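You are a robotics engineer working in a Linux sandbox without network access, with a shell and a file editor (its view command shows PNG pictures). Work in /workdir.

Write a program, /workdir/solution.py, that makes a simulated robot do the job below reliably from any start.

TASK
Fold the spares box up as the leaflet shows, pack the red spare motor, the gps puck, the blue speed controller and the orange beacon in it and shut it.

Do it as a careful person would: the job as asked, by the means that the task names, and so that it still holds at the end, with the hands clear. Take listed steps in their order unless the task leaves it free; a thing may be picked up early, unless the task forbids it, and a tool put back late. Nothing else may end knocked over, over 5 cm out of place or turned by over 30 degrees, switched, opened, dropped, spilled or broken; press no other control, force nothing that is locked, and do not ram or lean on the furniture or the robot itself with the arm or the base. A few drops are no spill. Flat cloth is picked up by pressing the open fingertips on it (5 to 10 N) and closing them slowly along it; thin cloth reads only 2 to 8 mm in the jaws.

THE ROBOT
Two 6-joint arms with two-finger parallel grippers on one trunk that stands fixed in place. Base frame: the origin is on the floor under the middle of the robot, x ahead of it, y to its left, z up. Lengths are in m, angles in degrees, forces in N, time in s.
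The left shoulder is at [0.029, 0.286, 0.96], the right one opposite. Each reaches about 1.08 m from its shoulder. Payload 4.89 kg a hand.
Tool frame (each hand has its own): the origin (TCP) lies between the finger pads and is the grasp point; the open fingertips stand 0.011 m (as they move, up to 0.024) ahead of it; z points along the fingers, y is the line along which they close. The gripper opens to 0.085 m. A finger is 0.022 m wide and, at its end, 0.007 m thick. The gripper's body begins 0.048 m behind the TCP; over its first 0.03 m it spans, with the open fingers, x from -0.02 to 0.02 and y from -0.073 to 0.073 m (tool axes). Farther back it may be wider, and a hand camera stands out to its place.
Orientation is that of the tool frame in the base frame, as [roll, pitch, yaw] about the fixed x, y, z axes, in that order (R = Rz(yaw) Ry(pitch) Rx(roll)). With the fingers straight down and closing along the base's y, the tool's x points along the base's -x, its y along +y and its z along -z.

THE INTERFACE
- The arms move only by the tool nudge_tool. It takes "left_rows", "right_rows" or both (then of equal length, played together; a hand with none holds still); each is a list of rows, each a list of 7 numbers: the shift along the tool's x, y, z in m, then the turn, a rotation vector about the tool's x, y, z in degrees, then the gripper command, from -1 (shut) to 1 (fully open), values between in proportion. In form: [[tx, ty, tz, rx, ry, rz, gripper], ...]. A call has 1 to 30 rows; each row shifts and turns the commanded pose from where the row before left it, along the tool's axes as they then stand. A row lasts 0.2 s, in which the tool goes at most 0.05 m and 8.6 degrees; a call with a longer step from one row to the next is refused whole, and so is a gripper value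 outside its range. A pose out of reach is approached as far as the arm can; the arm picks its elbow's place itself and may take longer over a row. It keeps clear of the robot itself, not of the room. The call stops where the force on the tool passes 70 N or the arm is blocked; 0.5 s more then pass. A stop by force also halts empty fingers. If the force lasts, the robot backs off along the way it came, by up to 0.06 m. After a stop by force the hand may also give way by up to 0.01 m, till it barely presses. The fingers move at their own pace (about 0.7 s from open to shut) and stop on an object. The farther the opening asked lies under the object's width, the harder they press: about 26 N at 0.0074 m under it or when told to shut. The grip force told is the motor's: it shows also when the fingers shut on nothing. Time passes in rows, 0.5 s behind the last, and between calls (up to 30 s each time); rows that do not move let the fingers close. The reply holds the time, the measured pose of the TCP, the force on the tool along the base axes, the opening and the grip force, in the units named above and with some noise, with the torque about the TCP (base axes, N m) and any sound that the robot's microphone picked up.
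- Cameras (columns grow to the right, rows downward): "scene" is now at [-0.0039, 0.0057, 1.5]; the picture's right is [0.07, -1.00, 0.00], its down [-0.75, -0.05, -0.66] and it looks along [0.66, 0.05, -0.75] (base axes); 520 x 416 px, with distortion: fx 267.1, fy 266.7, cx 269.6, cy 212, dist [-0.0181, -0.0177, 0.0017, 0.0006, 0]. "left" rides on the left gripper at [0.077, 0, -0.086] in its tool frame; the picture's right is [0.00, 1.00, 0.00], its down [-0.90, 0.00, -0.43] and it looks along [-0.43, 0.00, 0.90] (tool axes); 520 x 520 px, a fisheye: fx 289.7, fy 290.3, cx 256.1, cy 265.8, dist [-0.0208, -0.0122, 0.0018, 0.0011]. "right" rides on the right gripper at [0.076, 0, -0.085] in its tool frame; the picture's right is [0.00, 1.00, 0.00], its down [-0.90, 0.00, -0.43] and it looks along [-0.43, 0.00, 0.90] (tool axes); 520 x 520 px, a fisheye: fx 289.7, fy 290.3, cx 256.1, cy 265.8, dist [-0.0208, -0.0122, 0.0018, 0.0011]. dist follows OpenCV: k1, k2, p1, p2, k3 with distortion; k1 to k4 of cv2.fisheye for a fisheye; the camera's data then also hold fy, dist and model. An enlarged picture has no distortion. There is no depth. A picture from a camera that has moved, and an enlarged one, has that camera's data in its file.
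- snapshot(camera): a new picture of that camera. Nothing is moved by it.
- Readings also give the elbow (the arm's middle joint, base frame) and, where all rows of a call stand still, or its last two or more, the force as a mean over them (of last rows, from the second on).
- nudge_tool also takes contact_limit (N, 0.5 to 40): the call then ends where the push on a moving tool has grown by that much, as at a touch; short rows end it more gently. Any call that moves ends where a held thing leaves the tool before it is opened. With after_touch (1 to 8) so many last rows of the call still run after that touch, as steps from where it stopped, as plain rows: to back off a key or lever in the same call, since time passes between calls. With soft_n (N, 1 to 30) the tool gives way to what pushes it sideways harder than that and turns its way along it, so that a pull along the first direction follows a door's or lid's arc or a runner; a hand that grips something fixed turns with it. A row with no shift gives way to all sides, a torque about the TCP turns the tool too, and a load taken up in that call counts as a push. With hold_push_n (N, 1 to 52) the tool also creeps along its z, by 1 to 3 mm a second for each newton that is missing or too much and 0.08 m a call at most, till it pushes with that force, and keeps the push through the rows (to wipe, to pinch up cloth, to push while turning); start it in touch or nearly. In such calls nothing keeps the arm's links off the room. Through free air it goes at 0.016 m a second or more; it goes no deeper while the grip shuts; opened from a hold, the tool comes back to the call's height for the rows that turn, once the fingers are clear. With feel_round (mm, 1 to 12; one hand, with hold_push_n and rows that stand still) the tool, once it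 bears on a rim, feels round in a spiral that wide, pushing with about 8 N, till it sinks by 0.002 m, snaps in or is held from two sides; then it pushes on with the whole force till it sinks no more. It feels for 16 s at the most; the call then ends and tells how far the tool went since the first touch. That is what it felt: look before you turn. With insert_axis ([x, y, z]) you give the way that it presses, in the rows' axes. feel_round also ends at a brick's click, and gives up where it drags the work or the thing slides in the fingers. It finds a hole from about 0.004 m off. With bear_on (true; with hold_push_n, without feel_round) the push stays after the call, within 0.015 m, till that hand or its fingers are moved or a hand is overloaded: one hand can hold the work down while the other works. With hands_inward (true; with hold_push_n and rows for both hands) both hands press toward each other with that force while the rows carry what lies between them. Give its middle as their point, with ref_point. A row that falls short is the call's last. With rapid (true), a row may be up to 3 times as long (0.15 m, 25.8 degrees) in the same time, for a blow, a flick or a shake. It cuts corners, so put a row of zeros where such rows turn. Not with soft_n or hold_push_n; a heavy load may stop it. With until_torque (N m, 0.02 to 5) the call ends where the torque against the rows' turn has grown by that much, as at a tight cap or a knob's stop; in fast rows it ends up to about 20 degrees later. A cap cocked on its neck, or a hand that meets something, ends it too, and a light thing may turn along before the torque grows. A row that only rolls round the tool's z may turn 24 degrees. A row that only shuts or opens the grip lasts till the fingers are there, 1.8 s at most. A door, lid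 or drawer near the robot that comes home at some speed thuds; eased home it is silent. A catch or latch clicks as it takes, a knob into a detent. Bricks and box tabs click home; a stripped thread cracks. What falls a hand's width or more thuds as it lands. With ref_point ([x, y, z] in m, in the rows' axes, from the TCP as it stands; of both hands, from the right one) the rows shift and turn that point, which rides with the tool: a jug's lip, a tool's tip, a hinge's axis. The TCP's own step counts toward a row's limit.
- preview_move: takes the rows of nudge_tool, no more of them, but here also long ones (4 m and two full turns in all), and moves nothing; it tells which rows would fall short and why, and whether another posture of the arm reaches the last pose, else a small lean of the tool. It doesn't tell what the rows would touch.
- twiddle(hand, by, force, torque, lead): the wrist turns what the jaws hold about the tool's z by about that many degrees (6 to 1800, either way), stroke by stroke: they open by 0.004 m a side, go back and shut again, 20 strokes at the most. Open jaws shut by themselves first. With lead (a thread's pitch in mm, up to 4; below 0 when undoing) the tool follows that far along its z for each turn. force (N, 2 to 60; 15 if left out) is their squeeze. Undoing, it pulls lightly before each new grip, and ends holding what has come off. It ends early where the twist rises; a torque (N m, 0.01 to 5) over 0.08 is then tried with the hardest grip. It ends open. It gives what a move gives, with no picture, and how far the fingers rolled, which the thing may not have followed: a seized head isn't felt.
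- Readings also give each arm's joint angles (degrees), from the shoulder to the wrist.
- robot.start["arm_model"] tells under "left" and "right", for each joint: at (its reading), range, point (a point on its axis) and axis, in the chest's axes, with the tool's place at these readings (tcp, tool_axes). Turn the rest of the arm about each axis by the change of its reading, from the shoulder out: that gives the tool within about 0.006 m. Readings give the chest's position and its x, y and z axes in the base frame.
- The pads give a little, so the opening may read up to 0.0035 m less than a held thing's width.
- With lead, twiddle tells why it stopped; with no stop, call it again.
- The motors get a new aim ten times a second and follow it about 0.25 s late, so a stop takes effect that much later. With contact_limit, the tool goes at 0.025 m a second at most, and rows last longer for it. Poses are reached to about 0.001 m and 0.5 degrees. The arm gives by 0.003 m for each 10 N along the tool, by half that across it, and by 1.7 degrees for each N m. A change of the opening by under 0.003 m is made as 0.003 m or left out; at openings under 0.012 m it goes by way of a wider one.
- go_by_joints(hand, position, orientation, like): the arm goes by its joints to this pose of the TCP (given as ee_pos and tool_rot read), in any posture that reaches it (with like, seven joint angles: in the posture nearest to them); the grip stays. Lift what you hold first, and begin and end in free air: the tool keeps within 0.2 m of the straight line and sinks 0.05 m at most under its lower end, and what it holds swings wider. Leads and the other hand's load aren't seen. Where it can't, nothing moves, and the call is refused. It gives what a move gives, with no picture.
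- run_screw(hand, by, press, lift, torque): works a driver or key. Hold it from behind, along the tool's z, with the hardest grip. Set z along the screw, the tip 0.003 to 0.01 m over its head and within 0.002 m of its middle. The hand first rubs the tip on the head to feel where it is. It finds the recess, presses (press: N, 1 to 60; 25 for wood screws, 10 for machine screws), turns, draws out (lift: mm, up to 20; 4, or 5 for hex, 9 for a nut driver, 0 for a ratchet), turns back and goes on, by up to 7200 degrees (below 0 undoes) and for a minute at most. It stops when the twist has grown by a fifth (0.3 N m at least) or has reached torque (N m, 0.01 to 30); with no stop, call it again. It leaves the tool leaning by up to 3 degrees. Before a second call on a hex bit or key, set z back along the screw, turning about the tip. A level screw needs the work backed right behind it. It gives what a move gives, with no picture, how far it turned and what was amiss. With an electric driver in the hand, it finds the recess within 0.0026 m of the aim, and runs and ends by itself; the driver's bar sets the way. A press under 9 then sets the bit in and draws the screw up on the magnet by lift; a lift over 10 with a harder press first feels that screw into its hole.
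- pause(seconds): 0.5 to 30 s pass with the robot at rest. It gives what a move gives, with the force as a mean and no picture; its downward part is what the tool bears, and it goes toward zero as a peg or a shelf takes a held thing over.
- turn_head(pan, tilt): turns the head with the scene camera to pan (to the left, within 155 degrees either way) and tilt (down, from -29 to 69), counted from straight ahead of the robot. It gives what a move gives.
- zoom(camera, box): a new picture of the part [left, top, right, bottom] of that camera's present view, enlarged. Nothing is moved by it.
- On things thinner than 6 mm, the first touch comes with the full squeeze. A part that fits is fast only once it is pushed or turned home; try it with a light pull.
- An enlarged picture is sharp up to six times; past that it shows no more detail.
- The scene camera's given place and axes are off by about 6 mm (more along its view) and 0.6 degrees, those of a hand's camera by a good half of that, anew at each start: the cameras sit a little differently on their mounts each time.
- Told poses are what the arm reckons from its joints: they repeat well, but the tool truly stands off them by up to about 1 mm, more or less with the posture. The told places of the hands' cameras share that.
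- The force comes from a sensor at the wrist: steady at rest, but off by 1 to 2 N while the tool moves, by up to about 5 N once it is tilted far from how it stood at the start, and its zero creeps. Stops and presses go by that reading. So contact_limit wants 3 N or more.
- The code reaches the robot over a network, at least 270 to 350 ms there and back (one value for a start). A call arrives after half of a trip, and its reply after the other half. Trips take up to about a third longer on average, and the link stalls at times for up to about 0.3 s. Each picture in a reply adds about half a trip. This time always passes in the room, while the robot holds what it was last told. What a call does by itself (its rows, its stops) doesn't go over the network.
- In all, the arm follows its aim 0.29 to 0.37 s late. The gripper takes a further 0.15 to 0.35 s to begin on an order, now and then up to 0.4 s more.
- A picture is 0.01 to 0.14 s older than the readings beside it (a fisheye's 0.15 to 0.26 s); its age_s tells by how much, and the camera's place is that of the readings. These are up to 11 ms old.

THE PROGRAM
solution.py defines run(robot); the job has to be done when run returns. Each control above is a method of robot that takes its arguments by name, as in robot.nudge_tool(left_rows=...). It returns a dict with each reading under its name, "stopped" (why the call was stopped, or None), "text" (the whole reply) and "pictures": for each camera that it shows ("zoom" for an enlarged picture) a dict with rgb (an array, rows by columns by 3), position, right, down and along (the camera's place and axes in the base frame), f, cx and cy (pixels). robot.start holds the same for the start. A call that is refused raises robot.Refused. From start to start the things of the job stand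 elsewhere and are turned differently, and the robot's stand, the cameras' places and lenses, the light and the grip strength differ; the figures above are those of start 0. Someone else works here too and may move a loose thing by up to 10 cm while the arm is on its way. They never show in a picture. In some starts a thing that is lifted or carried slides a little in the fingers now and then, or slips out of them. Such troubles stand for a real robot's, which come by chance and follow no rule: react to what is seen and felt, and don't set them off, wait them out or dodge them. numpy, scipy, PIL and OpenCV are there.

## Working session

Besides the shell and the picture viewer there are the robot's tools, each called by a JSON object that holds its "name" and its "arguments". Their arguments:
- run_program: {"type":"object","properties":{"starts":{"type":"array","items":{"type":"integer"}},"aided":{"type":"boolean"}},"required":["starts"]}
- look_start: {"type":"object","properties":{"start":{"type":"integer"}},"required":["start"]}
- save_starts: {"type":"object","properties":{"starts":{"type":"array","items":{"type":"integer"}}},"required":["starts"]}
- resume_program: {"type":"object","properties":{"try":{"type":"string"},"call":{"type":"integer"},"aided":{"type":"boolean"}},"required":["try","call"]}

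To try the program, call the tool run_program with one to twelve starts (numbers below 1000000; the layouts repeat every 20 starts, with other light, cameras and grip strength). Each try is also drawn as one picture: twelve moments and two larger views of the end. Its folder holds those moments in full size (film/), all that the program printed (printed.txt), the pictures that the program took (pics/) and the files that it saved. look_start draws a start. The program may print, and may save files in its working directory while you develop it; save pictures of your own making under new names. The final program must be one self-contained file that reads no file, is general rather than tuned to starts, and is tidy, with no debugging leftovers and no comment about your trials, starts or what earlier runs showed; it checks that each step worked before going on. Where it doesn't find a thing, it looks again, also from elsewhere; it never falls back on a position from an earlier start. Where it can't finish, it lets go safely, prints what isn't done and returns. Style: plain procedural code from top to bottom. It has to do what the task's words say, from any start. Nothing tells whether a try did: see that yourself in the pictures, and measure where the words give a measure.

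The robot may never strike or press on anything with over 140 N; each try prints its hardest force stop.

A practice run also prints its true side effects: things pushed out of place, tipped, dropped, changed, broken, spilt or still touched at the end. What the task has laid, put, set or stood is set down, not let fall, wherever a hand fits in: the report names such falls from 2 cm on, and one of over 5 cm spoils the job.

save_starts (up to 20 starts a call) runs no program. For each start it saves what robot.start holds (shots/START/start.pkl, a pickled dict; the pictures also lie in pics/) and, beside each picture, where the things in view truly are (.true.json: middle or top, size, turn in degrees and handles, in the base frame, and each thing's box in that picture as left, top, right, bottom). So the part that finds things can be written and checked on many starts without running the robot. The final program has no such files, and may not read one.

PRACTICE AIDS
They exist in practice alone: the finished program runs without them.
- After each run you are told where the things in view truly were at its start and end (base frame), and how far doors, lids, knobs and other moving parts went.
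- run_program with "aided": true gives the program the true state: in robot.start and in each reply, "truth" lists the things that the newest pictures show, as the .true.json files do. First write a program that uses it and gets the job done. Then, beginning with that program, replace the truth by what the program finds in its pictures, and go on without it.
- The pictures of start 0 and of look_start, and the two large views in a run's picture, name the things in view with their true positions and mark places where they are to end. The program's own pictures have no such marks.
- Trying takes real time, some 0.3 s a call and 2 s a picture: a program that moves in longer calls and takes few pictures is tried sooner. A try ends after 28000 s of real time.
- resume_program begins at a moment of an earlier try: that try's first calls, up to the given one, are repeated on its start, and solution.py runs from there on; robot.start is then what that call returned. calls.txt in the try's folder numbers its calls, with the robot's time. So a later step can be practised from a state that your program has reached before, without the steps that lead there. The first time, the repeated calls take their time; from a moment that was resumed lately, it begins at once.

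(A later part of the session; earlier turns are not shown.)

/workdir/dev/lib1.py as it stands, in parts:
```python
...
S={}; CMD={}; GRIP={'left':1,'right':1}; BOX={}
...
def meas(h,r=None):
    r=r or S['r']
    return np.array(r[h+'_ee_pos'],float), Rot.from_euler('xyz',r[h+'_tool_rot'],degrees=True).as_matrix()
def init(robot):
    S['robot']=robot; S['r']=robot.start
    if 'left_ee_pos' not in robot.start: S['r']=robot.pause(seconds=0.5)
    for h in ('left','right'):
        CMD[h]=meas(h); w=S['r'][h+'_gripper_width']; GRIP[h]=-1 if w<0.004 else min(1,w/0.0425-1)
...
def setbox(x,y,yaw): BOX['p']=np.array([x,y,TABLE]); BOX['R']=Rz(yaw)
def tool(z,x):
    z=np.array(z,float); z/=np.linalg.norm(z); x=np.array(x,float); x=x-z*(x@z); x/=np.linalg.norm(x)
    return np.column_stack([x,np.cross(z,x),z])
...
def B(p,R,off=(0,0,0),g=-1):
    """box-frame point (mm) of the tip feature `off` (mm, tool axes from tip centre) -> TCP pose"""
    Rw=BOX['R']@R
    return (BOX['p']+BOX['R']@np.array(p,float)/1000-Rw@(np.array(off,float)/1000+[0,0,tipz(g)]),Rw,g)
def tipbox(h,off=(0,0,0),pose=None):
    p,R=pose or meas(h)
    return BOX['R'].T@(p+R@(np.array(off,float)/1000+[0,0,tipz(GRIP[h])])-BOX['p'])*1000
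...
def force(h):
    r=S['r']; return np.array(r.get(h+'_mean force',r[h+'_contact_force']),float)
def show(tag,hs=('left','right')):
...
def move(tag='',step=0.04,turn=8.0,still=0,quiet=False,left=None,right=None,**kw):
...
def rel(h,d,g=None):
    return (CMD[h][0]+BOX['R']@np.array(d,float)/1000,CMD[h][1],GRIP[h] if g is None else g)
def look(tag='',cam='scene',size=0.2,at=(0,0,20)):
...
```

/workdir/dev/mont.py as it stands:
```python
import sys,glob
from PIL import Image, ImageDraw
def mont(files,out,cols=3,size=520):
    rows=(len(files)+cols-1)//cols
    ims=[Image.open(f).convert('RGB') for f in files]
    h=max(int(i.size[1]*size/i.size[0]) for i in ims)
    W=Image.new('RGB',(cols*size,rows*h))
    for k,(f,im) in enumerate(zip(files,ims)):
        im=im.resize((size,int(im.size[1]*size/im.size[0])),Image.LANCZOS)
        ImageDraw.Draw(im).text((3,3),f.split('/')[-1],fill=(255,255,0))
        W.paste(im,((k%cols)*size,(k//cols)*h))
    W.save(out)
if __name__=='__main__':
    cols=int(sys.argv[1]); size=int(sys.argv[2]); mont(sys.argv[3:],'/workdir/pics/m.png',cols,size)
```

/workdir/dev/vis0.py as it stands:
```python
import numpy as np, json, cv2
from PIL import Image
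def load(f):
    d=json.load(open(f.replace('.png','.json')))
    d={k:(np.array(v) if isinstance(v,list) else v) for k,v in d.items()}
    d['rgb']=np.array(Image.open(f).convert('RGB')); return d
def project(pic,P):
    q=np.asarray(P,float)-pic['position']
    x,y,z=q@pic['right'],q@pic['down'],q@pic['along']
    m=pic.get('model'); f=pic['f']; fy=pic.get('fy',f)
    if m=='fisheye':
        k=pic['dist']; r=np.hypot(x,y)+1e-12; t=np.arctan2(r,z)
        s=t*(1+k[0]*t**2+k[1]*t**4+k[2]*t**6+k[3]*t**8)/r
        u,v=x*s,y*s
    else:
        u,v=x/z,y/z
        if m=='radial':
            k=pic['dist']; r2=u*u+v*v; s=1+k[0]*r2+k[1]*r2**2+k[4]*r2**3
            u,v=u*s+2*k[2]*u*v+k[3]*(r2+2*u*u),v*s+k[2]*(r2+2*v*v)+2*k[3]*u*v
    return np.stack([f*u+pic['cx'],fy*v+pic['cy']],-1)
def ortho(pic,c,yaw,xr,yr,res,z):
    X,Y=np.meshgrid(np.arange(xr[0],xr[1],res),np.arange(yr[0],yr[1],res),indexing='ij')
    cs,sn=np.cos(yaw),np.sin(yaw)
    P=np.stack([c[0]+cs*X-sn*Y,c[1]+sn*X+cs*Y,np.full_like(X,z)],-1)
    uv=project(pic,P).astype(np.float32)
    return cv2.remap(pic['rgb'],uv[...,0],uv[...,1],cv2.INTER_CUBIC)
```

{"name": "run_program", "arguments": {"starts": [2], "aided": true}}

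```text
start 2: the program ran to its end; ended at 31 s after 17 calls; force stops 0; side effects: spares box is still touched; picture: runs/008_start2/film.png
truly, at the start (base frame, m): spares box middle [0.529, 0.071, 0.741], turned -176.0 degrees; red spare motor middle [0.662, -0.229, 0.751], turned 39.0 degrees; spares box inside top [0.529, 0.069, 0.743], turned -176.0 degrees; gps puck middle [0.754, -0.094, 0.749], turned -155.0 degrees; blue speed controller middle [0.755, 0.121, 0.748], turned 7.0 degrees; orange beacon middle [0.639, 0.31, 0.749], turned -103.0 degrees; spares box lid flap middle [0.548, -0.217, 0.741], turned to 0.0 degrees (shut 90.0, open 0.0); spares box left lid wing middle [0.647, -0.122, 0.741], turned to 0.0 degrees (shut 90.0, open 0.0); spares box lid middle [0.542, -0.126, 0.741], turned to 0.0 degrees (shut 90.0, open 0.0); spares box left front ear middle [0.638, 0.18, 0.741], turned to -0.0 degrees (shut 90.0, open 0.0); spares box left back ear middle [0.651, -0.022, 0.741], turned to 0.0 degrees (shut 90.0, open 0.0); gps mast middle [0.827, 0.667, 0.79], turned 90.0 degrees; spares box inner wall middle [0.519, 0.227, 0.741], turned to 0.0 degrees (shut 90.0, open 0.0); spares box right lid wing middle [0.436, -0.136, 0.741], turned to 0.0 degrees (shut 90.0, open 0.0); spares box wall top middle [0.521, 0.2, 0.741], turned to -0.0 degrees (shut 90.0, open 0.0); spares box back wall middle [0.536, -0.03, 0.741], turned to -0.0 degrees (shut 90.0, open 0.0)
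truly, at the end (base frame, m): spares box middle [0.532, 0.071, 0.741], turned -177.0 degrees; red spare motor middle [0.662, -0.229, 0.751], turned 39.0 degrees; spares box inside top [0.532, 0.069, 0.743], turned -177.0 degrees; gps puck middle [0.754, -0.094, 0.749], turned -155.0 degrees; blue speed controller middle [0.755, 0.121, 0.748], turned 7.0 degrees; orange beacon middle [0.639, 0.31, 0.749], turned -103.0 degrees; spares box right side middle [0.416, 0.064, 0.741], turned to -0.0 degrees (shut 90.0, open 0.0); spares box left side middle [0.648, 0.078, 0.742], turned to 0.0 degrees (shut 90.0, open 0.0); spares box back wall middle [0.538, -0.03, 0.741], turned to 0.0 degrees (shut 90.0, open 0.0); spares box left back ear middle [0.654, -0.023, 0.742], turned to 0.0 degrees (shut 90.0, open 0.0); spares box right back ear middle [0.422, -0.037, 0.742], turned to 0.0 degrees (shut 90.0, open 0.0); spares box front wall middle [0.526, 0.172, 0.742], turned to -0.0 degrees (shut 90.0, open 0.0); spares box right front ear middle [0.41, 0.166, 0.742], turned to 0.0 degrees (shut 90.0, open 0.0); spares box left front ear middle [0.642, 0.18, 0.742], turned to -0.0 degrees (shut 90.0, open 0.0); spares box wall top middle [0.524, 0.2, 0.742], turned to -0.0 degrees (shut 90.0, open 0.0); spares box inner wall middle [0.523, 0.227, 0.742], turned to -0.0 degrees (shut 90.0, open 0.0)
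truly, parts that move: spares box lid flap turns from 90 (shut) to 0 (open) degrees: 0 at the start, 0 to 0 on the way, 0 at the end; spares box left lid wing turns from 90 (shut) to 0 (open) degrees: 0 at the start, 0 to 0 on the way, 0 at the end; spares box lid turns from 90 (shut) to 0 (open) degrees: 0 at the start, 0 to 0 on the way, -0 at the end; spares box left front ear turns from 90 (shut) to 0 (open) degrees: -0 at the start, -0 to -0 on the way, -0 at the end; spares box left back ear turns from 90 (shut) to 0 (open) degrees: 0 at the start, 0 to 0 on the way, 0 at the end; spares box inner wall turns from 90 (shut) to 0 (open) degrees: 0 at the start, 0 to 0 on the way, -0 at the end; spares box right lid wing turns from 90 (shut) to 0 (open) degrees: 0 at the start, 0 to 0 on the way, 0 at the end; spares box wall top turns from 90 (shut) to 0 (open) degrees: -0 at the start, -0 to -0 on the way, -0 at the end
[1] hold |l tip [ 219.6 -149.4  199.4] err [-0.3  0.6 -0.6] F [0.2 0.3 0.5] w 0 |r tip [-39.7  19.8  15.5] err [-0.1 -0.2 -0.2] F [ 0.   0.  -0.5] w 85
[2] press |r tip [-39.7  20.3   7.2] err [-0.   0.3  0. ] F [0.4 0.5 0.7] w 85 STOP stopped in row 8 (right hand): the force on the tool changed by as much as was asked; the commanded pose now l
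[3] press |r tip [-39.7  20.2   6.7] err [-0.   0.2  5.5] F [ 4.6  2.5 13.5] w 86
[4] vert |l tip [156.8   0.8   8. ] err [-0.2  0.8 -0. ] F [-0.3  0.1  0.6] w 0
[5] table |l tip [156.8   0.7  -0. ] err [-0.2  0.7  0. ] F [0.  0.2 0.8] w 0 STOP stopped in row 6 (left hand): the force on the tool changed by as much as was asked; the commanded pose now li
[6] up |l tip [156.8   0.7  -0. ] err [-0.2  0.7 -0.4] F [0.2 0.2 0.9] w 0
[7] edge |l tip [149.8   0.2   0.1] err [ 0.   0.2 -0.3] F [-0.2  0.5  0.3] w 0 STOP stopped in row 9 (left hand): the force on the tool changed by as much as was asked; the commanded pose now li
[8] edge |l tip [148.7   0.6   0.1] err [-0.4  0.6 -0.3] F [0.1 0.5 0.6] w 0
[138.1406859    0.           0.36550343]
[9] arc |l tip [148.8   0.3   8. ] err [ 0.4  0.3 -0.5] F [-0.1  0.3  0.5] w 0
[11] LOOK 10: box [0.532, 0.071, 0.741] -177.0 tilt 0
[12] arc |l tip [144.7   0.3  19.6] err [-0.   0.3 -0.5] F [-0.2  0.1  0.4] w 0
[13] LOOK 25: box [0.532, 0.071, 0.741] -177.0 tilt 0
[14] arc |l tip [135.8   0.5  32.8] err [ 0.4  0.5 -0.6] F [0.1 0.4 0.3] w 0
[15] LOOK 45: box [0.532, 0.071, 0.741] -177.0 tilt 0
[16] away |l tip [165.7   0.7  32.8] err [ 0.2  0.7 -0.6] F [-0.  -0.   0.5] w 0
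[17] LOOK released: box [0.532, 0.071, 0.741] -177.0 tilt 0
```

```bash
cd /workdir; cat >> dev/lib1.py <<'E'
def give(h,F):
    """shift of the commanded pose (box frame, mm) that makes the tool push with F (box frame)"""
    z=BOX['R'].T@CMD[h][1][:,2]; F=np.array(F,float)
    return 0.2*F+0.23*(F@z)*z
E
cat > dev/e.py <<'E'
def run(robot):
    init(robot); setbox(0.529,0.071,-176.2)
    Rh=tool([0.34,0,-0.94],[1,0,0])
    move('hold',right=[B([-50,0,200],Rh,g=1),B([-50,0,12],Rh,off=(-11,0,0),g=1)],left=B([220,-150,200],tool([0,0,-1],[1,0,0])))
    move('press',right=B([-50,0,-3],Rh,off=(-11,0,0),g=1),step=0.002,contact_limit=4)
    move('press',right=rel('right',give('right',[2,0,-25])),still=3)
    look('held')
    Rl=tool([0,0,-1],[1,0,0]); o=(-11,0,0)
    move('vert',left=[B([143,0,200],Rl,o),B([143,0,8],Rl,o)])
    move('table',left=B([143,0,-3],Rl,o),step=0.002,contact_limit=3)
    move('up',left=rel('left',[0,0,0.6]),still=2)
    for k in range(12):
        move('edge',left=rel('left',[-0.7,0,0]),right=rel('right',[0,0,0]),still=3)
        if (BOX['R'].T@force('left'))[0]>5: break
    p=tipbox('left',o,CMD['left']); print(p); L=p[0]-91.5
    def arc(t): t=np.radians(t); return B([91.5+L*np.cos(t),0,p[2]+L*np.sin(t)],Rl,o)
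    for t0,t1 in ((0,10),(10,25),(25,45)):
        move('arc',left=[arc(t) for t in np.linspace(t0,t1,6)[1:]],still=3)
        look(t1)
    move('away',left=rel('left',[30,0,0]),still=3)
    look('released')
E
cat dev/vis0.py dev/lib1.py dev/e.py > solution.py
```

```text
(no output)
```

{"name": "run_program", "arguments": {"starts": [2], "aided": true}}

```text
start 2: the program ran to its end; ended at 48 s after 28 calls; force stops 0; side effects: spares box is still touched; picture: runs/009_start2/film.png
truly, at the start (base frame, m): spares box middle [0.529, 0.071, 0.741], turned -176.0 degrees; red spare motor middle [0.662, -0.229, 0.751], turned 39.0 degrees; spares box inside top [0.529, 0.069, 0.743], turned -176.0 degrees; gps puck middle [0.754, -0.094, 0.749], turned -155.0 degrees; blue speed controller middle [0.755, 0.121, 0.748], turned 7.0 degrees; orange beacon middle [0.639, 0.31, 0.749], turned -103.0 degrees; spares box lid flap middle [0.548, -0.217, 0.741], turned to 0.0 degrees (shut 90.0, open 0.0); spares box left lid wing middle [0.647, -0.122, 0.741], turned to 0.0 degrees (shut 90.0, open 0.0); spares box lid middle [0.542, -0.126, 0.741], turned to 0.0 degrees (shut 90.0, open 0.0); spares box left front ear middle [0.638, 0.18, 0.741], turned to -0.0 degrees (shut 90.0, open 0.0); spares box left back ear middle [0.651, -0.022, 0.741], turned to 0.0 degrees (shut 90.0, open 0.0); gps mast middle [0.827, 0.667, 0.79], turned 90.0 degrees; spares box inner wall middle [0.519, 0.227, 0.741], turned to 0.0 degrees (shut 90.0, open 0.0); spares box right lid wing middle [0.436, -0.136, 0.741], turned to 0.0 degrees (shut 90.0, open 0.0); spares box wall top middle [0.521, 0.2, 0.741], turned to -0.0 degrees (shut 90.0, open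 0.0); spares box back wall middle [0.536, -0.03, 0.741], turned to -0.0 degrees (shut 90.0, open 0.0)
truly, at the end (base frame, m): spares box middle [0.535, 0.071, 0.741], turned -176.0 degrees; red spare motor middle [0.662, -0.229, 0.751], turned 39.0 degrees; spares box inside top [0.535, 0.069, 0.743], turned -176.0 degrees; gps puck middle [0.754, -0.094, 0.749], turned -155.0 degrees; blue speed controller middle [0.755, 0.121, 0.748], turned 7.0 degrees; orange beacon middle [0.639, 0.31, 0.749], turned -103.0 degrees; spares box right side middle [0.419, 0.064, 0.742], turned to 1.3 degrees (shut 90.0, open 0.0); spares box left side middle [0.651, 0.078, 0.742], turned to 0.2 degrees (shut 90.0, open 0.0); spares box front wall middle [0.528, 0.172, 0.742], turned to 0.0 degrees (shut 90.0, open 0.0); spares box back wall middle [0.541, -0.03, 0.741], turned to 0.0 degrees (shut 90.0, open 0.0); spares box right back ear middle [0.425, -0.037, 0.742], turned to 0.0 degrees (shut 90.0, open 0.0); spares box right front ear middle [0.412, 0.166, 0.742], turned to -0.0 degrees (shut 90.0, open 0.0); spares box left back ear middle [0.657, -0.022, 0.742], turned to 0.0 degrees (shut 90.0, open 0.0); spares box left front ear middle [0.644, 0.181, 0.742], turned to 0.0 degrees (shut 90.0, open 0.0); spares box wall top middle [0.527, 0.2, 0.742], turned to -0.0 degrees (shut 90.0, open 0.0); spares box inner wall middle [0.525, 0.227, 0.742], turned to -0.0 degrees (shut 90.0, open 0.0)
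truly, parts that move: spares box lid flap turns from 90 (shut) to 0 (open) degrees: 0 at the start, 0 to 0 on the way, 0 at the end; spares box left lid wing turns from 90 (shut) to 0 (open) degrees: 0 at the start, 0 to 0 on the way, 0 at the end; spares box lid turns from 90 (shut) to 0 (open) degrees: 0 at the start, 0 to 0 on the way, 0 at the end; spares box left front ear turns from 90 (shut) to 0 (open) degrees: -0 at the start, -0 to -0 on the way, 0 at the end; spares box left back ear turns from 90 (shut) to 0 (open) degrees: 0 at the start, 0 to 0 on the way, 0 at the end; spares box inner wall turns from 90 (shut) to 0 (open) degrees: 0 at the start, 0 to 0 on the way, -0 at the end; spares box right lid wing turns from 90 (shut) to 0 (open) degrees: 0 at the start, 0 to 0 on the way, 0 at the end; spares box wall top turns from 90 (shut) to 0 (open) degrees: -0 at the start, -0 to -0 on the way, -0 at the end
0.3   0.1] err [ 0.4  0.3 -0.6] F [-0.4  0.3  1.2] w 0
[9] edge |l tip [153.5   0.5   0.1] err [ 0.2  0.4 -0.6] F [-0.4  0.4  0.9] w 0 |r tip [-39.6  -0.5   6.8] err [-2.1 -0.5  9.8] F [0.2 0.7 2. ] w 85
[10] edge |l tip [152.6   0.6  -0. ] err [-0.   0.6 -0.7] F [-0.2  0.4  0.6] w 0 |r tip [-39.6  -0.5   6.8] err [-2.1 -0.5  9.8] F [0.2 0.7 2. ] w 85
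[11] edge |l tip [151.5   0.4   0.1] err [-0.4  0.4 -0.6] F [-0.2  0.2  0.4] w 0 |r tip [-39.6  -0.5   6.8] err [-2.1 -0.5  9.8] F [0.2 0.7 1.9] w 85
[12] edge |l tip [151.5   0.4   0.1] err [ 0.3  0.4 -0.6] F [-0.2  0.2  0.4] w 0 |r tip [-39.6  -0.5   6.8] err [-2.1 -0.5  9.8] F [0.2 0.7 1.9] w 85
[13] edge |l tip [151.1   0.3  -0.1] err [ 0.6  0.3 -0.8] F [1.6 0.2 0.5] w 0 |r tip [-39.9  -0.6   6.7] err [-2.4 -0.6  9.7] F [-0.2  0.5  2.4] w 85
[14] edge |l tip [150.6   0.4  -0.1] err [ 0.8  0.3 -0.8] F [2.3 0.2 0.5] w 0 |r tip [-40.1  -0.6   6.7] err [-2.6 -0.6  9.7] F [-0.9  0.4  2.6] w 85
[15] edge |l tip [149.4   0.4  -0. ] err [ 0.3  0.4 -0.7] F [2.6 0.2 0.6] w 0 |r tip [-40.1  -0.5   6.7] err [-2.6 -0.5  9.7] F [-1.1  0.5  2.7] w 85
[16] edge |l tip [148.8   0.3   0.3] err [ 0.3  0.2 -0.4] F [2.6 0.2 0.5] w 0 |r tip [-40.1  -0.5   6.7] err [-2.6 -0.5  9.7] F [-1.1  0.5  2.7] w 85
[17] edge |l tip [147.8   0.3   0.3] err [ 0.   0.2 -0.4] F [ 2.7 -0.   0.6] w 0 |r tip [-40.1  -0.5   6.7] err [-2.6 -0.5  9.7] F [-1.2  0.5  2.7] w 85
[18] edge |l tip [147.1   0.7   0.3] err [ 0.1  0.7 -0.4] F [ 2.5 -0.2  0.7] w 0 |r tip [-40.1  -0.5   6.7] err [-2.6 -0.5  9.7] F [-1.2  0.5  2.8] w 85
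[19] edge |l tip [146.4   0.5   0.4] err [ 0.1  0.5 -0.3] F [ 2.7 -0.3  0.7] w 0 |r tip [-40.1  -0.5   6.7] err [-2.6 -0.5  9.7] F [-1.1  0.4  2.8] w 85
[20] edge |l tip [145.9   0.5   0.4] err [ 0.2  0.4 -0.3] F [ 2.9 -0.4  0.7] w 0 |r tip [-40.1  -0.5   6.7] err [-2.6 -0.5  9.7] F [-1.2  0.4  2.8] w 85
[134.6         -0.           0.66550343]
[21] arc |l tip [145.1   0.6   7.6] err [ 0.1  0.6 -0.6] F [-0.2  0.2  0.2] w 0
[22] LOOK 10: box [0.535, 0.071, 0.741] -176.0 tilt 0; right side 1
[23] arc |l tip [141.3  -0.2  18.4] err [-0.3 -0.3 -0.5] F [-0.2 -0.1  0.5] w 0
[24] LOOK 25: box [0.535, 0.071, 0.741] -176.0 tilt 0; right side 1
[25] arc |l tip [133.3   0.1  31.4] err [0.3 0.1 0.2] F [-0.3  0.7  0.1] w 0
[26] LOOK 45: box [0.535, 0.071, 0.741] -176.0 tilt 0; right side 1
[27] away |l tip [163.2   0.   30.9] err [ 0.2 -0.  -0.3] F [0.  0.4 0.4] w 0
[28] LOOK released: box [0.535, 0.071, 0.741] -176.0 tilt 0; right side 1
```

```bash
cd /workdir; head -9 runs/009_start2/printed.txt | cut -c1-250; python3 dev/mont.py 3 520 $(ls runs/009_start2/pics/*zoom.png | head -3)
```

```text
[1] hold |l tip [ 219.9 -150.   199.7] err [-0.1 -0.  -0.3] F [0.  0.5 0.4] w 0 |r tip [-39.5  -0.8  16. ] err [ 0.2 -0.7  0.3] F [ 0.1  0.4 -0.3] w 85
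[2] press |r tip [-39.6  -0.4   7.2] err [ 0.1 -0.4  0. ] F [0.6 0.7 0.9] w 85 STOP stopped in row 7 (right hand): the force on the tool changed by as much as was asked; the commanded pose now l
[3] press |r tip [-39.3  -0.9   6.2] err [-1.8 -0.9  9.2] F [ 1.5  2.4 20.8] w 86
[5] LOOK held: box [0.529, 0.071, 0.741] -176.0 tilt 0
[6] vert |l tip [154.1   0.1   8.3] err [0.  0.1 0.3] F [0.  0.1 0.5] w 0
[7] table |l tip [154.4   0.3   0.1] err [0.4 0.3 0. ] F [-0.4  0.3  1.1] w 0 STOP stopped in row 6 (left hand): the force on the tool changed by as much as was asked; the commanded pose now li
[8] up |l tip [154.4   0.3   0.1] err [ 0.4  0.3 -0.6] F [-0.4  0.3  1.2] w 0
[9] edge |l tip [153.5   0.5   0.1] err [ 0.2  0.4 -0.6] F [-0.4  0.4  0.9] w 0 |r tip [-39.6  -0.5   6.8] err [-2.1 -0.5  9.8] F [0.2 0.7 2. ] w 85
[10] edge |l tip [152.6   0.6  -0. ] err [-0.   0.6 -0.7] F [-0.2  0.4  0.6] w 0 |r tip [-39.6  -0.5   6.8] err [-2.1 -0.5  9.8] F [0.2 0.7 2. ] w 85
```

View /workdir/pics/m.png

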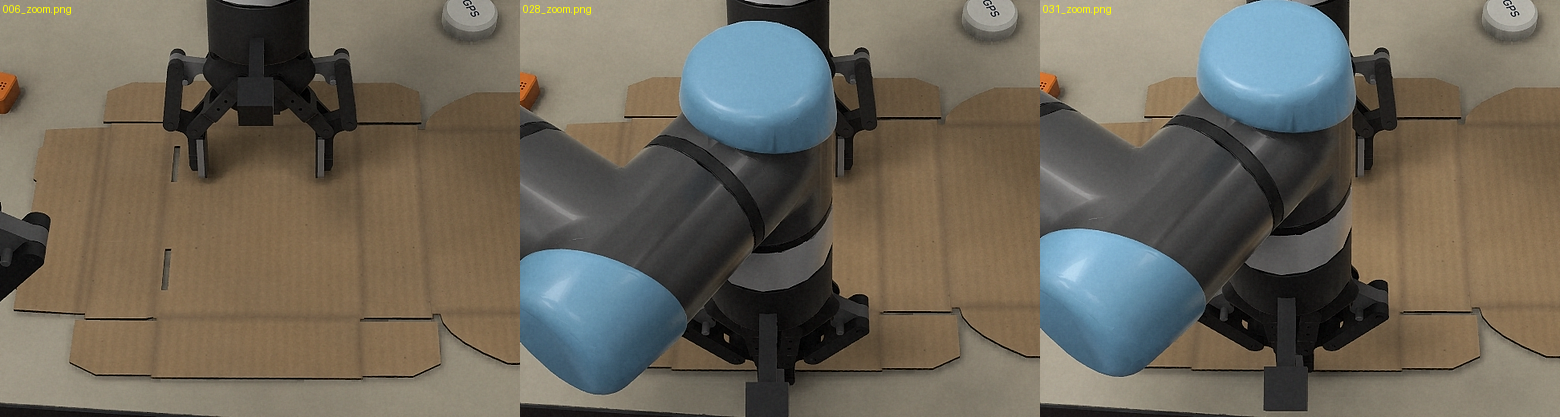

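```bash
cd /workdir; cat >> dev/lib1.py <<'E'
def bear(h,n,**kw):
    r=S['r']=S['robot'].nudge_tool(**{h+'_rows':[[0,0,0,0,0,0,GRIP[h]]]*4},hold_push_n=n,bear_on=True,**kw); S['n']+=1
    show('bear',[h]); print([l for l in r['text'].split('\n') if not l.startswith(('left_','right_','chest','head','t:'))])
E
cat > dev/e.py <<'E'
def run(robot):
    init(robot); setbox(0.529,0.071,-176.2)
    Rh=tool([0.17,0,-0.98],[1,0,0])
    move('hold',right=[B([-60,0,200],Rh,g=1),B([-60,0,12],Rh,off=(-11,0,0),g=1)],left=B([220,-150,200],tool([0,0,-1],[1,0,0])))
    move('press',right=B([-60,0,-3],Rh,off=(-11,0,0),g=1),step=0.002,contact_limit=4)
    bear('right',20)
    Rl=tool([0,0,-1],[1,0,0]); o=(-11,0,0)
    move('vert',left=[B([143,0,200],Rl,o),B([143,0,8],Rl,o)])
    move('table',left=B([143,0,-3],Rl,o),step=0.002,contact_limit=3)
    move('up',left=rel('left',[0,0,0.6]),still=2)
    for k in range(12):
        move('edge',left=rel('left',[-0.7,0,0]),still=3,quiet=True); show('edge')
        if (BOX['R'].T@force('left'))[0]>5: break
    p=tipbox('left',o,CMD['left']); print(p); L=p[0]-91.5
    def arc(t): t=np.radians(t); return B([91.5+L*np.cos(t),0,p[2]+L*np.sin(t)],Rl,o)
    for t0,t1 in ((0,10),(10,25),(25,45)):
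        move('arc',left=[arc(t) for t in np.linspace(t0,t1,6)[1:]],still=3)
        look(t1,'left')
    move('away',left=rel('left',[30,0,0]),still=3)
    look('released','left')
    move('up',right=rel('right',[0,0,20]),still=3)
E
cat dev/vis0.py dev/lib1.py dev/e.py > solution.py
```

```text
(no output)
```

{"name": "run_program", "arguments": {"starts": [2], "aided": true}}

```text
start 2: the program ran to its end; ended at 39 s after 21 calls; force stops 0; side effects: none; picture: runs/010_start2/film.png
truly, at the start (base frame, m): spares box middle [0.529, 0.071, 0.741], turned -176.0 degrees; red spare motor middle [0.662, -0.229, 0.751], turned 39.0 degrees; spares box inside top [0.529, 0.069, 0.743], turned -176.0 degrees; gps puck middle [0.754, -0.094, 0.749], turned -155.0 degrees; blue speed controller middle [0.755, 0.121, 0.748], turned 7.0 degrees; orange beacon middle [0.639, 0.31, 0.749], turned -103.0 degrees; spares box lid flap middle [0.548, -0.217, 0.741], turned to 0.0 degrees (shut 90.0, open 0.0); spares box left lid wing middle [0.647, -0.122, 0.741], turned to 0.0 degrees (shut 90.0, open 0.0); spares box lid middle [0.542, -0.126, 0.741], turned to 0.0 degrees (shut 90.0, open 0.0); spares box left front ear middle [0.638, 0.18, 0.741], turned to -0.0 degrees (shut 90.0, open 0.0); spares box left back ear middle [0.651, -0.022, 0.741], turned to 0.0 degrees (shut 90.0, open 0.0); gps mast middle [0.827, 0.667, 0.79], turned 90.0 degrees; spares box inner wall middle [0.519, 0.227, 0.741], turned to 0.0 degrees (shut 90.0, open 0.0); spares box right lid wing middle [0.436, -0.136, 0.741], turned to 0.0 degrees (shut 90.0, open 0.0); spares box wall top middle [0.521, 0.2, 0.741], turned to -0.0 degrees (shut 90.0, open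 0.0); spares box back wall middle [0.536, -0.03, 0.741], turned to -0.0 degrees (shut 90.0, open 0.0)
truly, at the end (base frame, m): spares box middle [0.529, 0.071, 0.741], turned -176.0 degrees; red spare motor middle [0.662, -0.229, 0.751], turned 39.0 degrees; spares box inside top [0.53, 0.069, 0.743], turned -176.0 degrees; gps puck middle [0.754, -0.094, 0.749], turned -155.0 degrees; orange beacon middle [0.639, 0.31, 0.749], turned -103.0 degrees; spares box left side middle [0.645, 0.078, 0.742], turned to 0.1 degrees (shut 90.0, open 0.0); spares box right side middle [0.414, 0.063, 0.742], turned to 0.3 degrees (shut 90.0, open 0.0); spares box back wall middle [0.536, -0.03, 0.742], turned to 0.0 degrees (shut 90.0, open 0.0); spares box front wall middle [0.523, 0.172, 0.742], turned to 0.0 degrees (shut 90.0, open 0.0); spares box left back ear middle [0.652, -0.022, 0.742], turned to 0.1 degrees (shut 90.0, open 0.0); spares box left front ear middle [0.639, 0.181, 0.742], turned to 0.0 degrees (shut 90.0, open 0.0); spares box right back ear middle [0.42, -0.037, 0.742], turned to 0.0 degrees (shut 90.0, open 0.0); spares box right front ear middle [0.407, 0.166, 0.742], turned to -0.0 degrees (shut 90.0, open 0.0); spares box wall top middle [0.521, 0.2, 0.742], turned to -0.0 degrees (shut 90.0, open 0.0); spares box inner wall middle [0.519, 0.227, 0.742], turned to -0.0 degrees (shut 90.0, open 0.0); spares box lid middle [0.542, -0.126, 0.742], turned to -0.1 degrees (shut 90.0, open 0.0)
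truly, parts that move: spares box lid flap turns from 90 (shut) to 0 (open) degrees: 0 at the start, 0 to 0 on the way, 0 at the end; spares box left lid wing turns from 90 (shut) to 0 (open) degrees: 0 at the start, 0 to 0 on the way, 0 at the end; spares box lid turns from 90 (shut) to 0 (open) degrees: 0 at the start, -0.1 to 0 on the way, -0.1 at the end; spares box left front ear turns from 90 (shut) to 0 (open) degrees: -0 at the start, -0 to -0 on the way, 0 at the end; spares box left back ear turns from 90 (shut) to 0 (open) degrees: 0 at the start, 0 to 0.1 on the way, 0.1 at the end; spares box inner wall turns from 90 (shut) to 0 (open) degrees: 0 at the start, 0 to 0 on the way, -0 at the end; spares box right lid wing turns from 90 (shut) to 0 (open) degrees: 0 at the start, 0 to 0 on the way, 0 at the end; spares box wall top turns from 90 (shut) to 0 (open) degrees: -0 at the start, -0 to -0 on the way, -0 at the end
[1] hold |l tip [ 219.8 -149.6  199.8] err [-0.2  0.4 -0.2] F [0.1 0.3 0.5] w 0 |r tip [-49.3  -0.2  13.9] err [-0.1 -0.2 -0. ] F [-0.1 -0.2 -0.3] w 85
[2] press |r tip [-49.5   0.1   5.4] err [-0.3  0.1  0. ] F [0.4 0.5 1. ] w 85 STOP stopped in row 8 (right hand): the force on the tool changed by as much as was asked; the commanded pose now l
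[3] bear |r tip [-49.3  -0.2   4.3] err [ 0.  -0.2 -1. ] F [ 1.8  2.9 16.2] w 86
["right joints allow a turn about the tool's z of: [140.0, -200.0]"]
[4] vert |l tip [154.2   0.3   8.4] err [0.2 0.3 0.4] F [-0.1  0.   0.2] w 0
[5] table |l tip [154.2   0.2   0.1] err [0.2 0.2 0. ] F [-0.1  0.4  0.7] w 0 STOP stopped in row 6 (left hand): the force on the tool changed by as much as was asked; the commanded pose now li
[6] up |l tip [154.1   0.2   0.2] err [ 0.1  0.2 -0.5] F [0.  0.2 0.7] w 0
[7] edge |l tip [153.5   0.3   0.3] err [ 0.2  0.2 -0.4] F [0.2 0.2 0.7] w 0 |r tip [-49.3  -0.5   4.3] err [ 0.  -0.5 -1. ] F [ 1.9  2.9 21.1] w 86
[8] edge |l tip [152.6   0.7   0.4] err [-0.   0.7 -0.3] F [-0.   0.2  0.7] w 0 |r tip [-49.3  -0.5   4.3] err [ 0.  -0.5 -1. ] F [ 1.8  2.9 21.1] w 86
[9] edge |l tip [152.    0.9   0.5] err [ 0.1  0.8 -0.2] F [-0.1  0.2  0.5] w 0 |r tip [-49.3  -0.5   4.3] err [ 0.  -0.5 -1. ] F [ 1.8  2.8 21.1] w 86
[10] edge |l tip [151.4   0.7   0.5] err [ 0.2  0.7 -0.2] F [0.1 0.4 0.7] w 0 |r tip [-49.3  -0.6   4.3] err [ 0.  -0.6 -1. ] F [ 1.7  2.8 21. ] w 86
[11] edge |l tip [151.2   0.7   0.5] err [ 0.7  0.7 -0.2] F [2.4 0.3 0.6] w 0 |r tip [-49.4  -0.6   4.3] err [-0.1 -0.6 -1. ] F [ 1.6  2.7 20.9] w 86
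[12] edge |l tip [151.2   0.7   0.6] err [ 1.3  0.7 -0.1] F [5.6 0.4 1. ] w 0 |r tip [-49.4  -0.6   4.3] err [-0.1 -0.6 -1. ] F [ 1.3  2.6 20.7] w 86
[138.8         -0.           0.66550343]
[13] arc |l tip [150.3   0.5   8.2] err [ 1.1  0.4 -0.7] F [ 4.9  0.  -0.8] w 0
[14] LOOK 10: box [0.529, 0.071, 0.741] -176.0 tilt 0
[15] arc |l tip [145.2   0.7  19.9] err [-0.2  0.7 -0.8] F [-0.3  0.3  0.8] w 0
[16] LOOK 25: box [0.529, 0.071, 0.741] -176.0 tilt 0
[17] arc |l tip [135.7   0.9  33.4] err [-0.3  0.8 -0.7] F [ 0.3 -0.   0.4] w 0
[18] LOOK 45: box [0.529, 0.071, 0.741] -176.0 tilt 0
[19] away |l tip [166.1   0.8  33.8] err [ 0.2  0.8 -0.3] F [-0.1 -0.   0.6] w 0
[20] LOOK released: box [0.529, 0.071, 0.741] -176.0 tilt 0
[21] up |r tip [-47.6   0.2  14.4] err [  1.6   0.2 -11. ] F [ 0.2  0.1 -0.5] w 85
```

```bash
cd /workdir; python3 - <<'E'
s=open('dev/lib1.py').read()
s=s.replace("    show('bear',[h]); print([l for l in r['text'].split('\\n') if not l.startswith(('left_','right_','chest','head','t:'))])","    show('bear',[h])")
s+='''
def resync(h,d=(0,0,25)):
    move('',quiet=True,still=2,**{h:rel(h,d)}); CMD[h]=meas(h)
'''
open('dev/lib1.py','w').write(s)
E
cat > dev/e.py <<'E'
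def run(robot):
    init(robot); setbox(0.529,0.071,-176.2)
    Rh=tool([0.3,0,-0.95],[1,0,0])
    move('hold',right=[B([-70,0,200],Rh,g=1),B([-70,0,12],Rh,off=(-11,0,0),g=1)],left=B([220,-150,200],tool([0,0,-1],[1,0,0])))
    move('press',right=B([-70,0,-3],Rh,off=(-11,0,0),g=1),step=0.002,contact_limit=4)
    move('pre',right=rel('right',[2,0,0]))
    bear('right',32)
    Rl=tool([0,0,-1],[1,0,0]); o=(-11,0,0)
    move('vert',left=[B([143,0,200],Rl,o),B([143,0,8],Rl,o)])
    move('table',left=B([143,0,-3],Rl,o),step=0.002,contact_limit=3)
    move('edge',left=rel('left',[-5.5,0,0.3]),step=0.002,still=3); show('edge')
    p=tipbox('left',o,CMD['left']); print(p); L=p[0]-91.5
    def arc(t): t=np.radians(t); return B([91.5+L*np.cos(t),0,p[2]+L*np.sin(t)],Rl,o)
    for t0,t1 in ((0,15),(15,30),(30,45),(45,60)):
        move('arc',left=[arc(t) for t in np.linspace(t0,t1,4)[1:]],still=2)
    move('away',left=[rel('left',[20,0,0]),rel('left',[60,-150,60])],still=3)
    look('released')
E
cat dev/vis0.py dev/lib1.py dev/e.py > solution.py
```

```text
(no output)
```

{"name": "run_program", "arguments": {"starts": [2], "aided": true}}

```text
start 2: the program ran to its end; ended at 28 s after 14 calls; force stops 0; side effects: spares box is still touched; picture: runs/011_start2/film.png
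truly, at the start (base frame, m): spares box middle [0.529, 0.071, 0.741], turned -176.0 degrees; red spare motor middle [0.662, -0.229, 0.751], turned 39.0 degrees; spares box inside top [0.529, 0.069, 0.743], turned -176.0 degrees; gps puck middle [0.754, -0.094, 0.749], turned -155.0 degrees; blue speed controller middle [0.755, 0.121, 0.748], turned 7.0 degrees; orange beacon middle [0.639, 0.31, 0.749], turned -103.0 degrees; spares box lid flap middle [0.548, -0.217, 0.741], turned to 0.0 degrees (shut 90.0, open 0.0); spares box left lid wing middle [0.647, -0.122, 0.741], turned to 0.0 degrees (shut 90.0, open 0.0); spares box lid middle [0.542, -0.126, 0.741], turned to 0.0 degrees (shut 90.0, open 0.0); spares box left front ear middle [0.638, 0.18, 0.741], turned to -0.0 degrees (shut 90.0, open 0.0); spares box left back ear middle [0.651, -0.022, 0.741], turned to 0.0 degrees (shut 90.0, open 0.0); gps mast middle [0.827, 0.667, 0.79], turned 90.0 degrees; spares box inner wall middle [0.519, 0.227, 0.741], turned to 0.0 degrees (shut 90.0, open 0.0); spares box right lid wing middle [0.436, -0.136, 0.741], turned to 0.0 degrees (shut 90.0, open 0.0); spares box wall top middle [0.521, 0.2, 0.741], turned to -0.0 degrees (shut 90.0, open 0.0); spares box back wall middle [0.536, -0.03, 0.741], turned to -0.0 degrees (shut 90.0, open 0.0)
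truly, at the end (base frame, m): spares box middle [0.529, 0.071, 0.741], turned -176.0 degrees; red spare motor middle [0.662, -0.229, 0.751], turned 39.0 degrees; spares box inside top [0.529, 0.069, 0.743], turned -176.0 degrees; gps puck middle [0.754, -0.094, 0.749], turned -155.0 degrees; blue speed controller middle [0.755, 0.121, 0.748], turned 7.0 degrees; orange beacon middle [0.639, 0.31, 0.749], turned -103.0 degrees; spares box left side middle [0.645, 0.078, 0.741], turned to 0.1 degrees (shut 90.0, open 0.0); spares box left back ear middle [0.651, -0.022, 0.742], turned to 0.1 degrees (shut 90.0, open 0.0); spares box left front ear middle [0.638, 0.181, 0.742], turned to 0.0 degrees (shut 90.0, open 0.0); spares box front wall middle [0.523, 0.172, 0.742], turned to 0.0 degrees (shut 90.0, open 0.0); spares box back wall middle [0.536, -0.03, 0.741], turned to 0.1 degrees (shut 90.0, open 0.0); spares box wall top middle [0.521, 0.2, 0.742], turned to -0.0 degrees (shut 90.0, open 0.0); spares box right front ear middle [0.407, 0.166, 0.742], turned to -0.0 degrees (shut 90.0, open 0.0); spares box inner wall middle [0.519, 0.227, 0.742], turned to -0.0 degrees (shut 90.0, open 0.0); spares box right side middle [0.413, 0.064, 0.742], turned to 0.0 degrees (shut 90.0, open 0.0); spares box right back ear middle [0.42, -0.037, 0.742], turned to 0.1 degrees (shut 90.0, open 0.0)
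truly, parts that move: spares box lid flap turns from 90 (shut) to 0 (open) degrees: 0 at the start, 0 to 0 on the way, 0 at the end; spares box left lid wing turns from 90 (shut) to 0 (open) degrees: 0 at the start, 0 to 0 on the way, 0 at the end; spares box lid turns from 90 (shut) to 0 (open) degrees: 0 at the start, 0 to 0 on the way, 0 at the end; spares box left front ear turns from 90 (shut) to 0 (open) degrees: -0 at the start, -0 to -0 on the way, 0 at the end; spares box left back ear turns from 90 (shut) to 0 (open) degrees: 0 at the start, 0 to 0.1 on the way, 0.1 at the end; spares box inner wall turns from 90 (shut) to 0 (open) degrees: 0 at the start, 0 to 0 on the way, -0 at the end; spares box right lid wing turns from 90 (shut) to 0 (open) degrees: 0 at the start, 0 to 0 on the way, 0 at the end; spares box wall top turns from 90 (shut) to 0 (open) degrees: -0 at the start, -0 to -0 on the way, -0 at the end
[1] hold |l tip [ 220.1 -149.5  199.5] err [ 0.1  0.5 -0.5] F [-0.1  0.3  0.3] w 0 |r tip [-59.6  -0.4  15.1] err [-0.1 -0.3 -0.2] F [ 0.4  0.2 -0.3] w 85
[2] press |r tip [-60.1  -0.2   6.9] err [-0.6 -0.2  0. ] F [0.5 0.7 1. ] w 85 STOP stopped in row 7 (right hand): the force on the tool changed by as much as was asked; the commanded pose now l
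[3] pre |r tip [-58.   -0.3   6.8] err [-0.5 -0.2 -0.1] F [0.2 0.3 0.2] w 85
[4] bear |r tip [-57.8  -0.6   5.3] err [-0.1 -0.6 -1.5] F [-2.6  2.6 22.4] w 86
[5] vert |l tip [154.8   0.7   8. ] err [ 0.8  0.7 -0. ] F [-0.4 -0.1  1. ] w 0
[6] table |l tip [155.5   1.1  -0. ] err [1.4 1.1 0. ] F [ 0.1 -0.2  0.6] w 0 STOP stopped in row 6 (left hand): the force on the tool changed by as much as was asked; the commanded pose now li
[7] edge |l tip [151.4   0.4   0.2] err [ 2.8  0.4 -0.1] F [ 6.9 -1.   2.9] w 0
[7] edge |l tip [151.4   0.4   0.2] err [ 2.8  0.4 -0.1] F [ 6.9 -1.   2.9] w 0 |r tip [-57.8  -0.7   5.3] err [-0.1 -0.7 -1.5] F [-3.2  3.5 31.6] w 86
[137.5          0.           0.26550343]
[8] arc |l tip [150.2   0.3  11.2] err [ 3.   0.3 -1. ] F [ 8.1 -0.1 -1.3] w 0
[9] arc |l tip [142.6   0.7  23.7] err [0.2 0.7 0.4] F [-0.5 -0.1  0.1] w 0
[10] arc |l tip [135.6   0.7  32.9] err [0.6 0.7 0.1] F [-0.3 -0.4  0.1] w 0
[11] arc |l tip [126.2   0.8  39.9] err [ 0.6  0.8 -0.2] F [ 0.3 -0.1  0.3] w 0
[12] away |l tip [ 186.1 -149.    99.3] err [ 0.6  0.9 -0.8] F [ 0.1 -0.4  0.3] w 0
[14] LOOK released: box [0.529, 0.071, 0.741] -176.0 tilt 0
```

```bash
cd /workdir; cat > dev/e.py <<'E'
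def run(robot):
    init(robot); setbox(0.529,0.071,-176.2)
    Rh=tool([0,-0.5,-0.866],[0,1,0]); oh=(11,0,0)
    move('hold',right=[B([35,40,200],Rh,g=1),B([35,40,12],Rh,off=oh,g=1)],left=B([220,-150,200],tool([0,0,-1],[1,0,0])))
    move('press',right=B([35,40,-3],Rh,off=oh,g=1),step=0.002,contact_limit=4)
    bear('right',32)
    Rl=tool([0,0,-1],[1,0,0]); o=(-11,0,0); Y=-25
    move('vert',left=[B([143,Y,200],Rl,o),B([143,Y,8],Rl,o)])
    move('table',left=B([143,Y,-3],Rl,o),step=0.002,contact_limit=3)
    move('edge',left=rel('left',[-6.5,0,0.0]),step=0.002,still=3); show('edge')
    p=tipbox('left',o,CMD['left']); print(p); L=p[0]-91.5
    def arc(t): t=np.radians(t); return B([91.5+L*np.cos(t),Y,p[2]+L*np.sin(t)],Rl,o)
    for t0,t1 in ((0,5),(5,10),(10,15),(15,20),(20,25),(25,30),(30,45),(45,60)):
        move('arc',left=[arc(t) for t in np.linspace(t0,t1,3)[1:]],still=2,quiet=True); show('arc')
        if t1%10==0: look(t1,'right')
    move('away',left=[rel('left',[20,0,0]),rel('left',[60,-150,60])],still=3)
    look('released','right')
E
cat dev/vis0.py dev/lib1.py dev/e.py > solution.py
```

```text
(no output)
```

{"name": "run_program", "arguments": {"starts": [2], "aided": true}}

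```text
start 2: the program ran to its end; ended at 35 s after 20 calls; force stops 0; side effects: spares box is still touched; picture: runs/012_start2/film.png
truly, at the start (base frame, m): spares box middle [0.529, 0.071, 0.741], turned -176.0 degrees; red spare motor middle [0.662, -0.229, 0.751], turned 39.0 degrees; spares box inside top [0.529, 0.069, 0.743], turned -176.0 degrees; gps puck middle [0.754, -0.094, 0.749], turned -155.0 degrees; blue speed controller middle [0.755, 0.121, 0.748], turned 7.0 degrees; orange beacon middle [0.639, 0.31, 0.749], turned -103.0 degrees; spares box lid flap middle [0.548, -0.217, 0.741], turned to 0.0 degrees (shut 90.0, open 0.0); spares box left lid wing middle [0.647, -0.122, 0.741], turned to 0.0 degrees (shut 90.0, open 0.0); spares box lid middle [0.542, -0.126, 0.741], turned to 0.0 degrees (shut 90.0, open 0.0); spares box left front ear middle [0.638, 0.18, 0.741], turned to -0.0 degrees (shut 90.0, open 0.0); spares box left back ear middle [0.651, -0.022, 0.741], turned to 0.0 degrees (shut 90.0, open 0.0); gps mast middle [0.827, 0.667, 0.79], turned 90.0 degrees; spares box inner wall middle [0.519, 0.227, 0.741], turned to 0.0 degrees (shut 90.0, open 0.0); spares box right lid wing middle [0.436, -0.136, 0.741], turned to 0.0 degrees (shut 90.0, open 0.0); spares box wall top middle [0.521, 0.2, 0.741], turned to -0.0 degrees (shut 90.0, open 0.0); spares box back wall middle [0.536, -0.03, 0.741], turned to -0.0 degrees (shut 90.0, open 0.0)
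truly, at the end (base frame, m): spares box middle [0.53, 0.076, 0.741], turned -176.0 degrees; red spare motor middle [0.662, -0.229, 0.751], turned 39.0 degrees; spares box inside top [0.53, 0.075, 0.743], turned -176.0 degrees; gps puck middle [0.754, -0.094, 0.749], turned -155.0 degrees; blue speed controller middle [0.755, 0.121, 0.748], turned 7.0 degrees; orange beacon middle [0.639, 0.31, 0.749], turned -103.0 degrees; spares box back wall middle [0.537, -0.025, 0.741], turned to 0.2 degrees (shut 90.0, open 0.0); spares box right side middle [0.414, 0.069, 0.742], turned to 1.1 degrees (shut 90.0, open 0.0); spares box right back ear middle [0.421, -0.031, 0.742], turned to 0.2 degrees (shut 90.0, open 0.0); spares box front wall middle [0.524, 0.178, 0.742], turned to -0.0 degrees (shut 90.0, open 0.0); spares box right front ear middle [0.408, 0.171, 0.742], turned to -0.0 degrees (shut 90.0, open 0.0); spares box left side middle [0.646, 0.084, 0.742], turned to 0.1 degrees (shut 90.0, open 0.0); spares box left back ear middle [0.652, -0.017, 0.742], turned to 0.1 degrees (shut 90.0, open 0.0); spares box lid middle [0.543, -0.12, 0.742], turned to -0.2 degrees (shut 90.0, open 0.0); spares box wall top middle [0.522, 0.205, 0.742], turned to -0.0 degrees (shut 90.0, open 0.0); spares box right lid wing middle [0.438, -0.13, 0.742], turned to 0.0 degrees (shut 90.0, open 0.0)
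truly, parts that move: spares box lid flap turns from 90 (shut) to 0 (open) degrees: 0 at the start, 0 to 0 on the way, 0 at the end; spares box left lid wing turns from 90 (shut) to 0 (open) degrees: 0 at the start, 0 to 0 on the way, 0 at the end; spares box lid turns from 90 (shut) to 0 (open) degrees: 0 at the start, -0.2 to 0 on the way, -0.2 at the end; spares box left front ear turns from 90 (shut) to 0 (open) degrees: -0 at the start, -0 to -0 on the way, -0 at the end; spares box left back ear turns from 90 (shut) to 0 (open) degrees: 0 at the start, 0 to 0.1 on the way, 0.1 at the end; spares box inner wall turns from 90 (shut) to 0 (open) degrees: 0 at the start, 0 to 0 on the way, 0 at the end; spares box right lid wing turns from 90 (shut) to 0 (open) degrees: 0 at the start, 0 to 0 on the way, 0 at the end; spares box wall top turns from 90 (shut) to 0 (open) degrees: -0 at the start, -0 to -0 on the way, -0 at the end
 F [-0.3  0.1  0.4] w 0 |r tip [34.8 30.4 17. ] err [-0.3 -0.  -0.5] F [ 0.3 -0.6  0. ] w 85
[2] press |r tip [34.6 30.9  9. ] err [-0.4  0.5  0. ] F [ 0.7 -0.7  0.9] w 85 STOP stopped in row 7 (right hand): the force on the tool changed by as much as was asked; the commanded pose now l
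[3] bear |r tip [33.6 27.2  8. ] err [-1.4 -3.3 -1. ] F [ 2.1  7.4 20.1] w 86
[4] vert |l tip [155.6 -24.9   8.8] err [1.6 0.1 0.8] F [-0.3  0.   0.4] w 0
[5] table |l tip [155.6 -24.8  -0.1] err [1.6 0.2 0. ] F [0.3 0.3 0.4] w 0 STOP stopped in row 6 (left hand): the force on the tool changed by as much as was asked; the commanded pose now li
[6] edge |l tip [150.2 -25.   -0. ] err [ 2.6 -0.   0.1] F [ 5.1 -0.2  2.8] w 0
[6] edge |l tip [150.2 -25.   -0. ] err [ 2.6 -0.   0.1] F [ 5.1 -0.2  2.8] w 0 |r tip [33.3 25.6  7.7] err [-1.7 -4.9 -1.3] F [ 2.1  8.5 30.6] w 86
[136.5        -25.          -0.13449657]
[7] arc |l tip [149.9 -25.3   3.4] err [ 2.4 -0.3 -0.4] F [ 3.7  0.  -0.4] w 0 |r tip [33.2 25.4  7.7] err [-1.8 -5.1 -1.3] F [ 2.   7.9 30.6] w 86
[8] arc |l tip [148.  -24.9   8. ] err [1.2 0.1 0.3] F [ 2.8 -0.1 -0.5] w 0 |r tip [33.4 25.2  7.9] err [-1.6 -5.3 -1.1] F [ 1.8  7.2 30.6] w 86
[9] LOOK 10: box [0.53, 0.076, 0.741] -176.0 tilt 0; right side 1
[10] arc |l tip [147.4 -25.2  11.4] err [ 1.4 -0.2 -0.1] F [0.1 0.5 0.5] w 0 |r tip [33.3 25.1  7.9] err [-1.6 -5.4 -1.1] F [ 1.8  7.  30.7] w 86
[11] arc |l tip [146.5 -25.   15.6] err [1.7 0.  0.3] F [-0.1 -0.   0.3] w 0 |r tip [33.3 25.   7.8] err [-1.6 -5.5 -1.2] F [ 1.9  8.4 30.8] w 86
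[12] LOOK 20: box [0.53, 0.076, 0.741] -176.0 tilt 0; right side 1
[13] arc |l tip [144.9 -24.6  19.3] err [1.6 0.4 0.4] F [0.2 0.1 0.6] w 0 |r tip [33.4 24.8  7.8] err [-1.5 -5.7 -1.2] F [ 1.9  9.  30.7] w 86
[14] arc |l tip [142.8 -25.3  23.1] err [ 1.4 -0.3  0.7] F [-0.1  0.1  0.2] w 0 |r tip [33.4 24.7  7.8] err [-1.5 -5.8 -1.2] F [ 1.9  8.6 30.7] w 86
[15] LOOK 30: box [0.53, 0.076, 0.741] -176.0 tilt 0; right side 1
[16] arc |l tip [135.9 -25.   31.7] err [ 1.6  0.  -0. ] F [ 0.2 -0.4  0.4] w 0 |r tip [33.3 24.7  7.7] err [-1.6 -5.8 -1.3] F [ 1.9  8.2 30.7] w 86
[17] arc |l tip [126.4 -24.7  38.9] err [1.4 0.3 0. ] F [-0.3 -0.   0.8] w 0 |r tip [33.3 24.6  7.7] err [-1.6 -5.9 -1.3] F [ 1.9  7.9 30.7] w 86
[18] LOOK 60: box [0.53, 0.076, 0.741] -176.0 tilt 0; right side 1
[19] away |l tip [ 185.6 -175.    98.7] err [ 0.6  0.  -0.2] F [ 0.2 -0.4  0.6] w 0
[20] LOOK released: box [0.53, 0.076, 0.741] -176.0 tilt 0; right side 1
```

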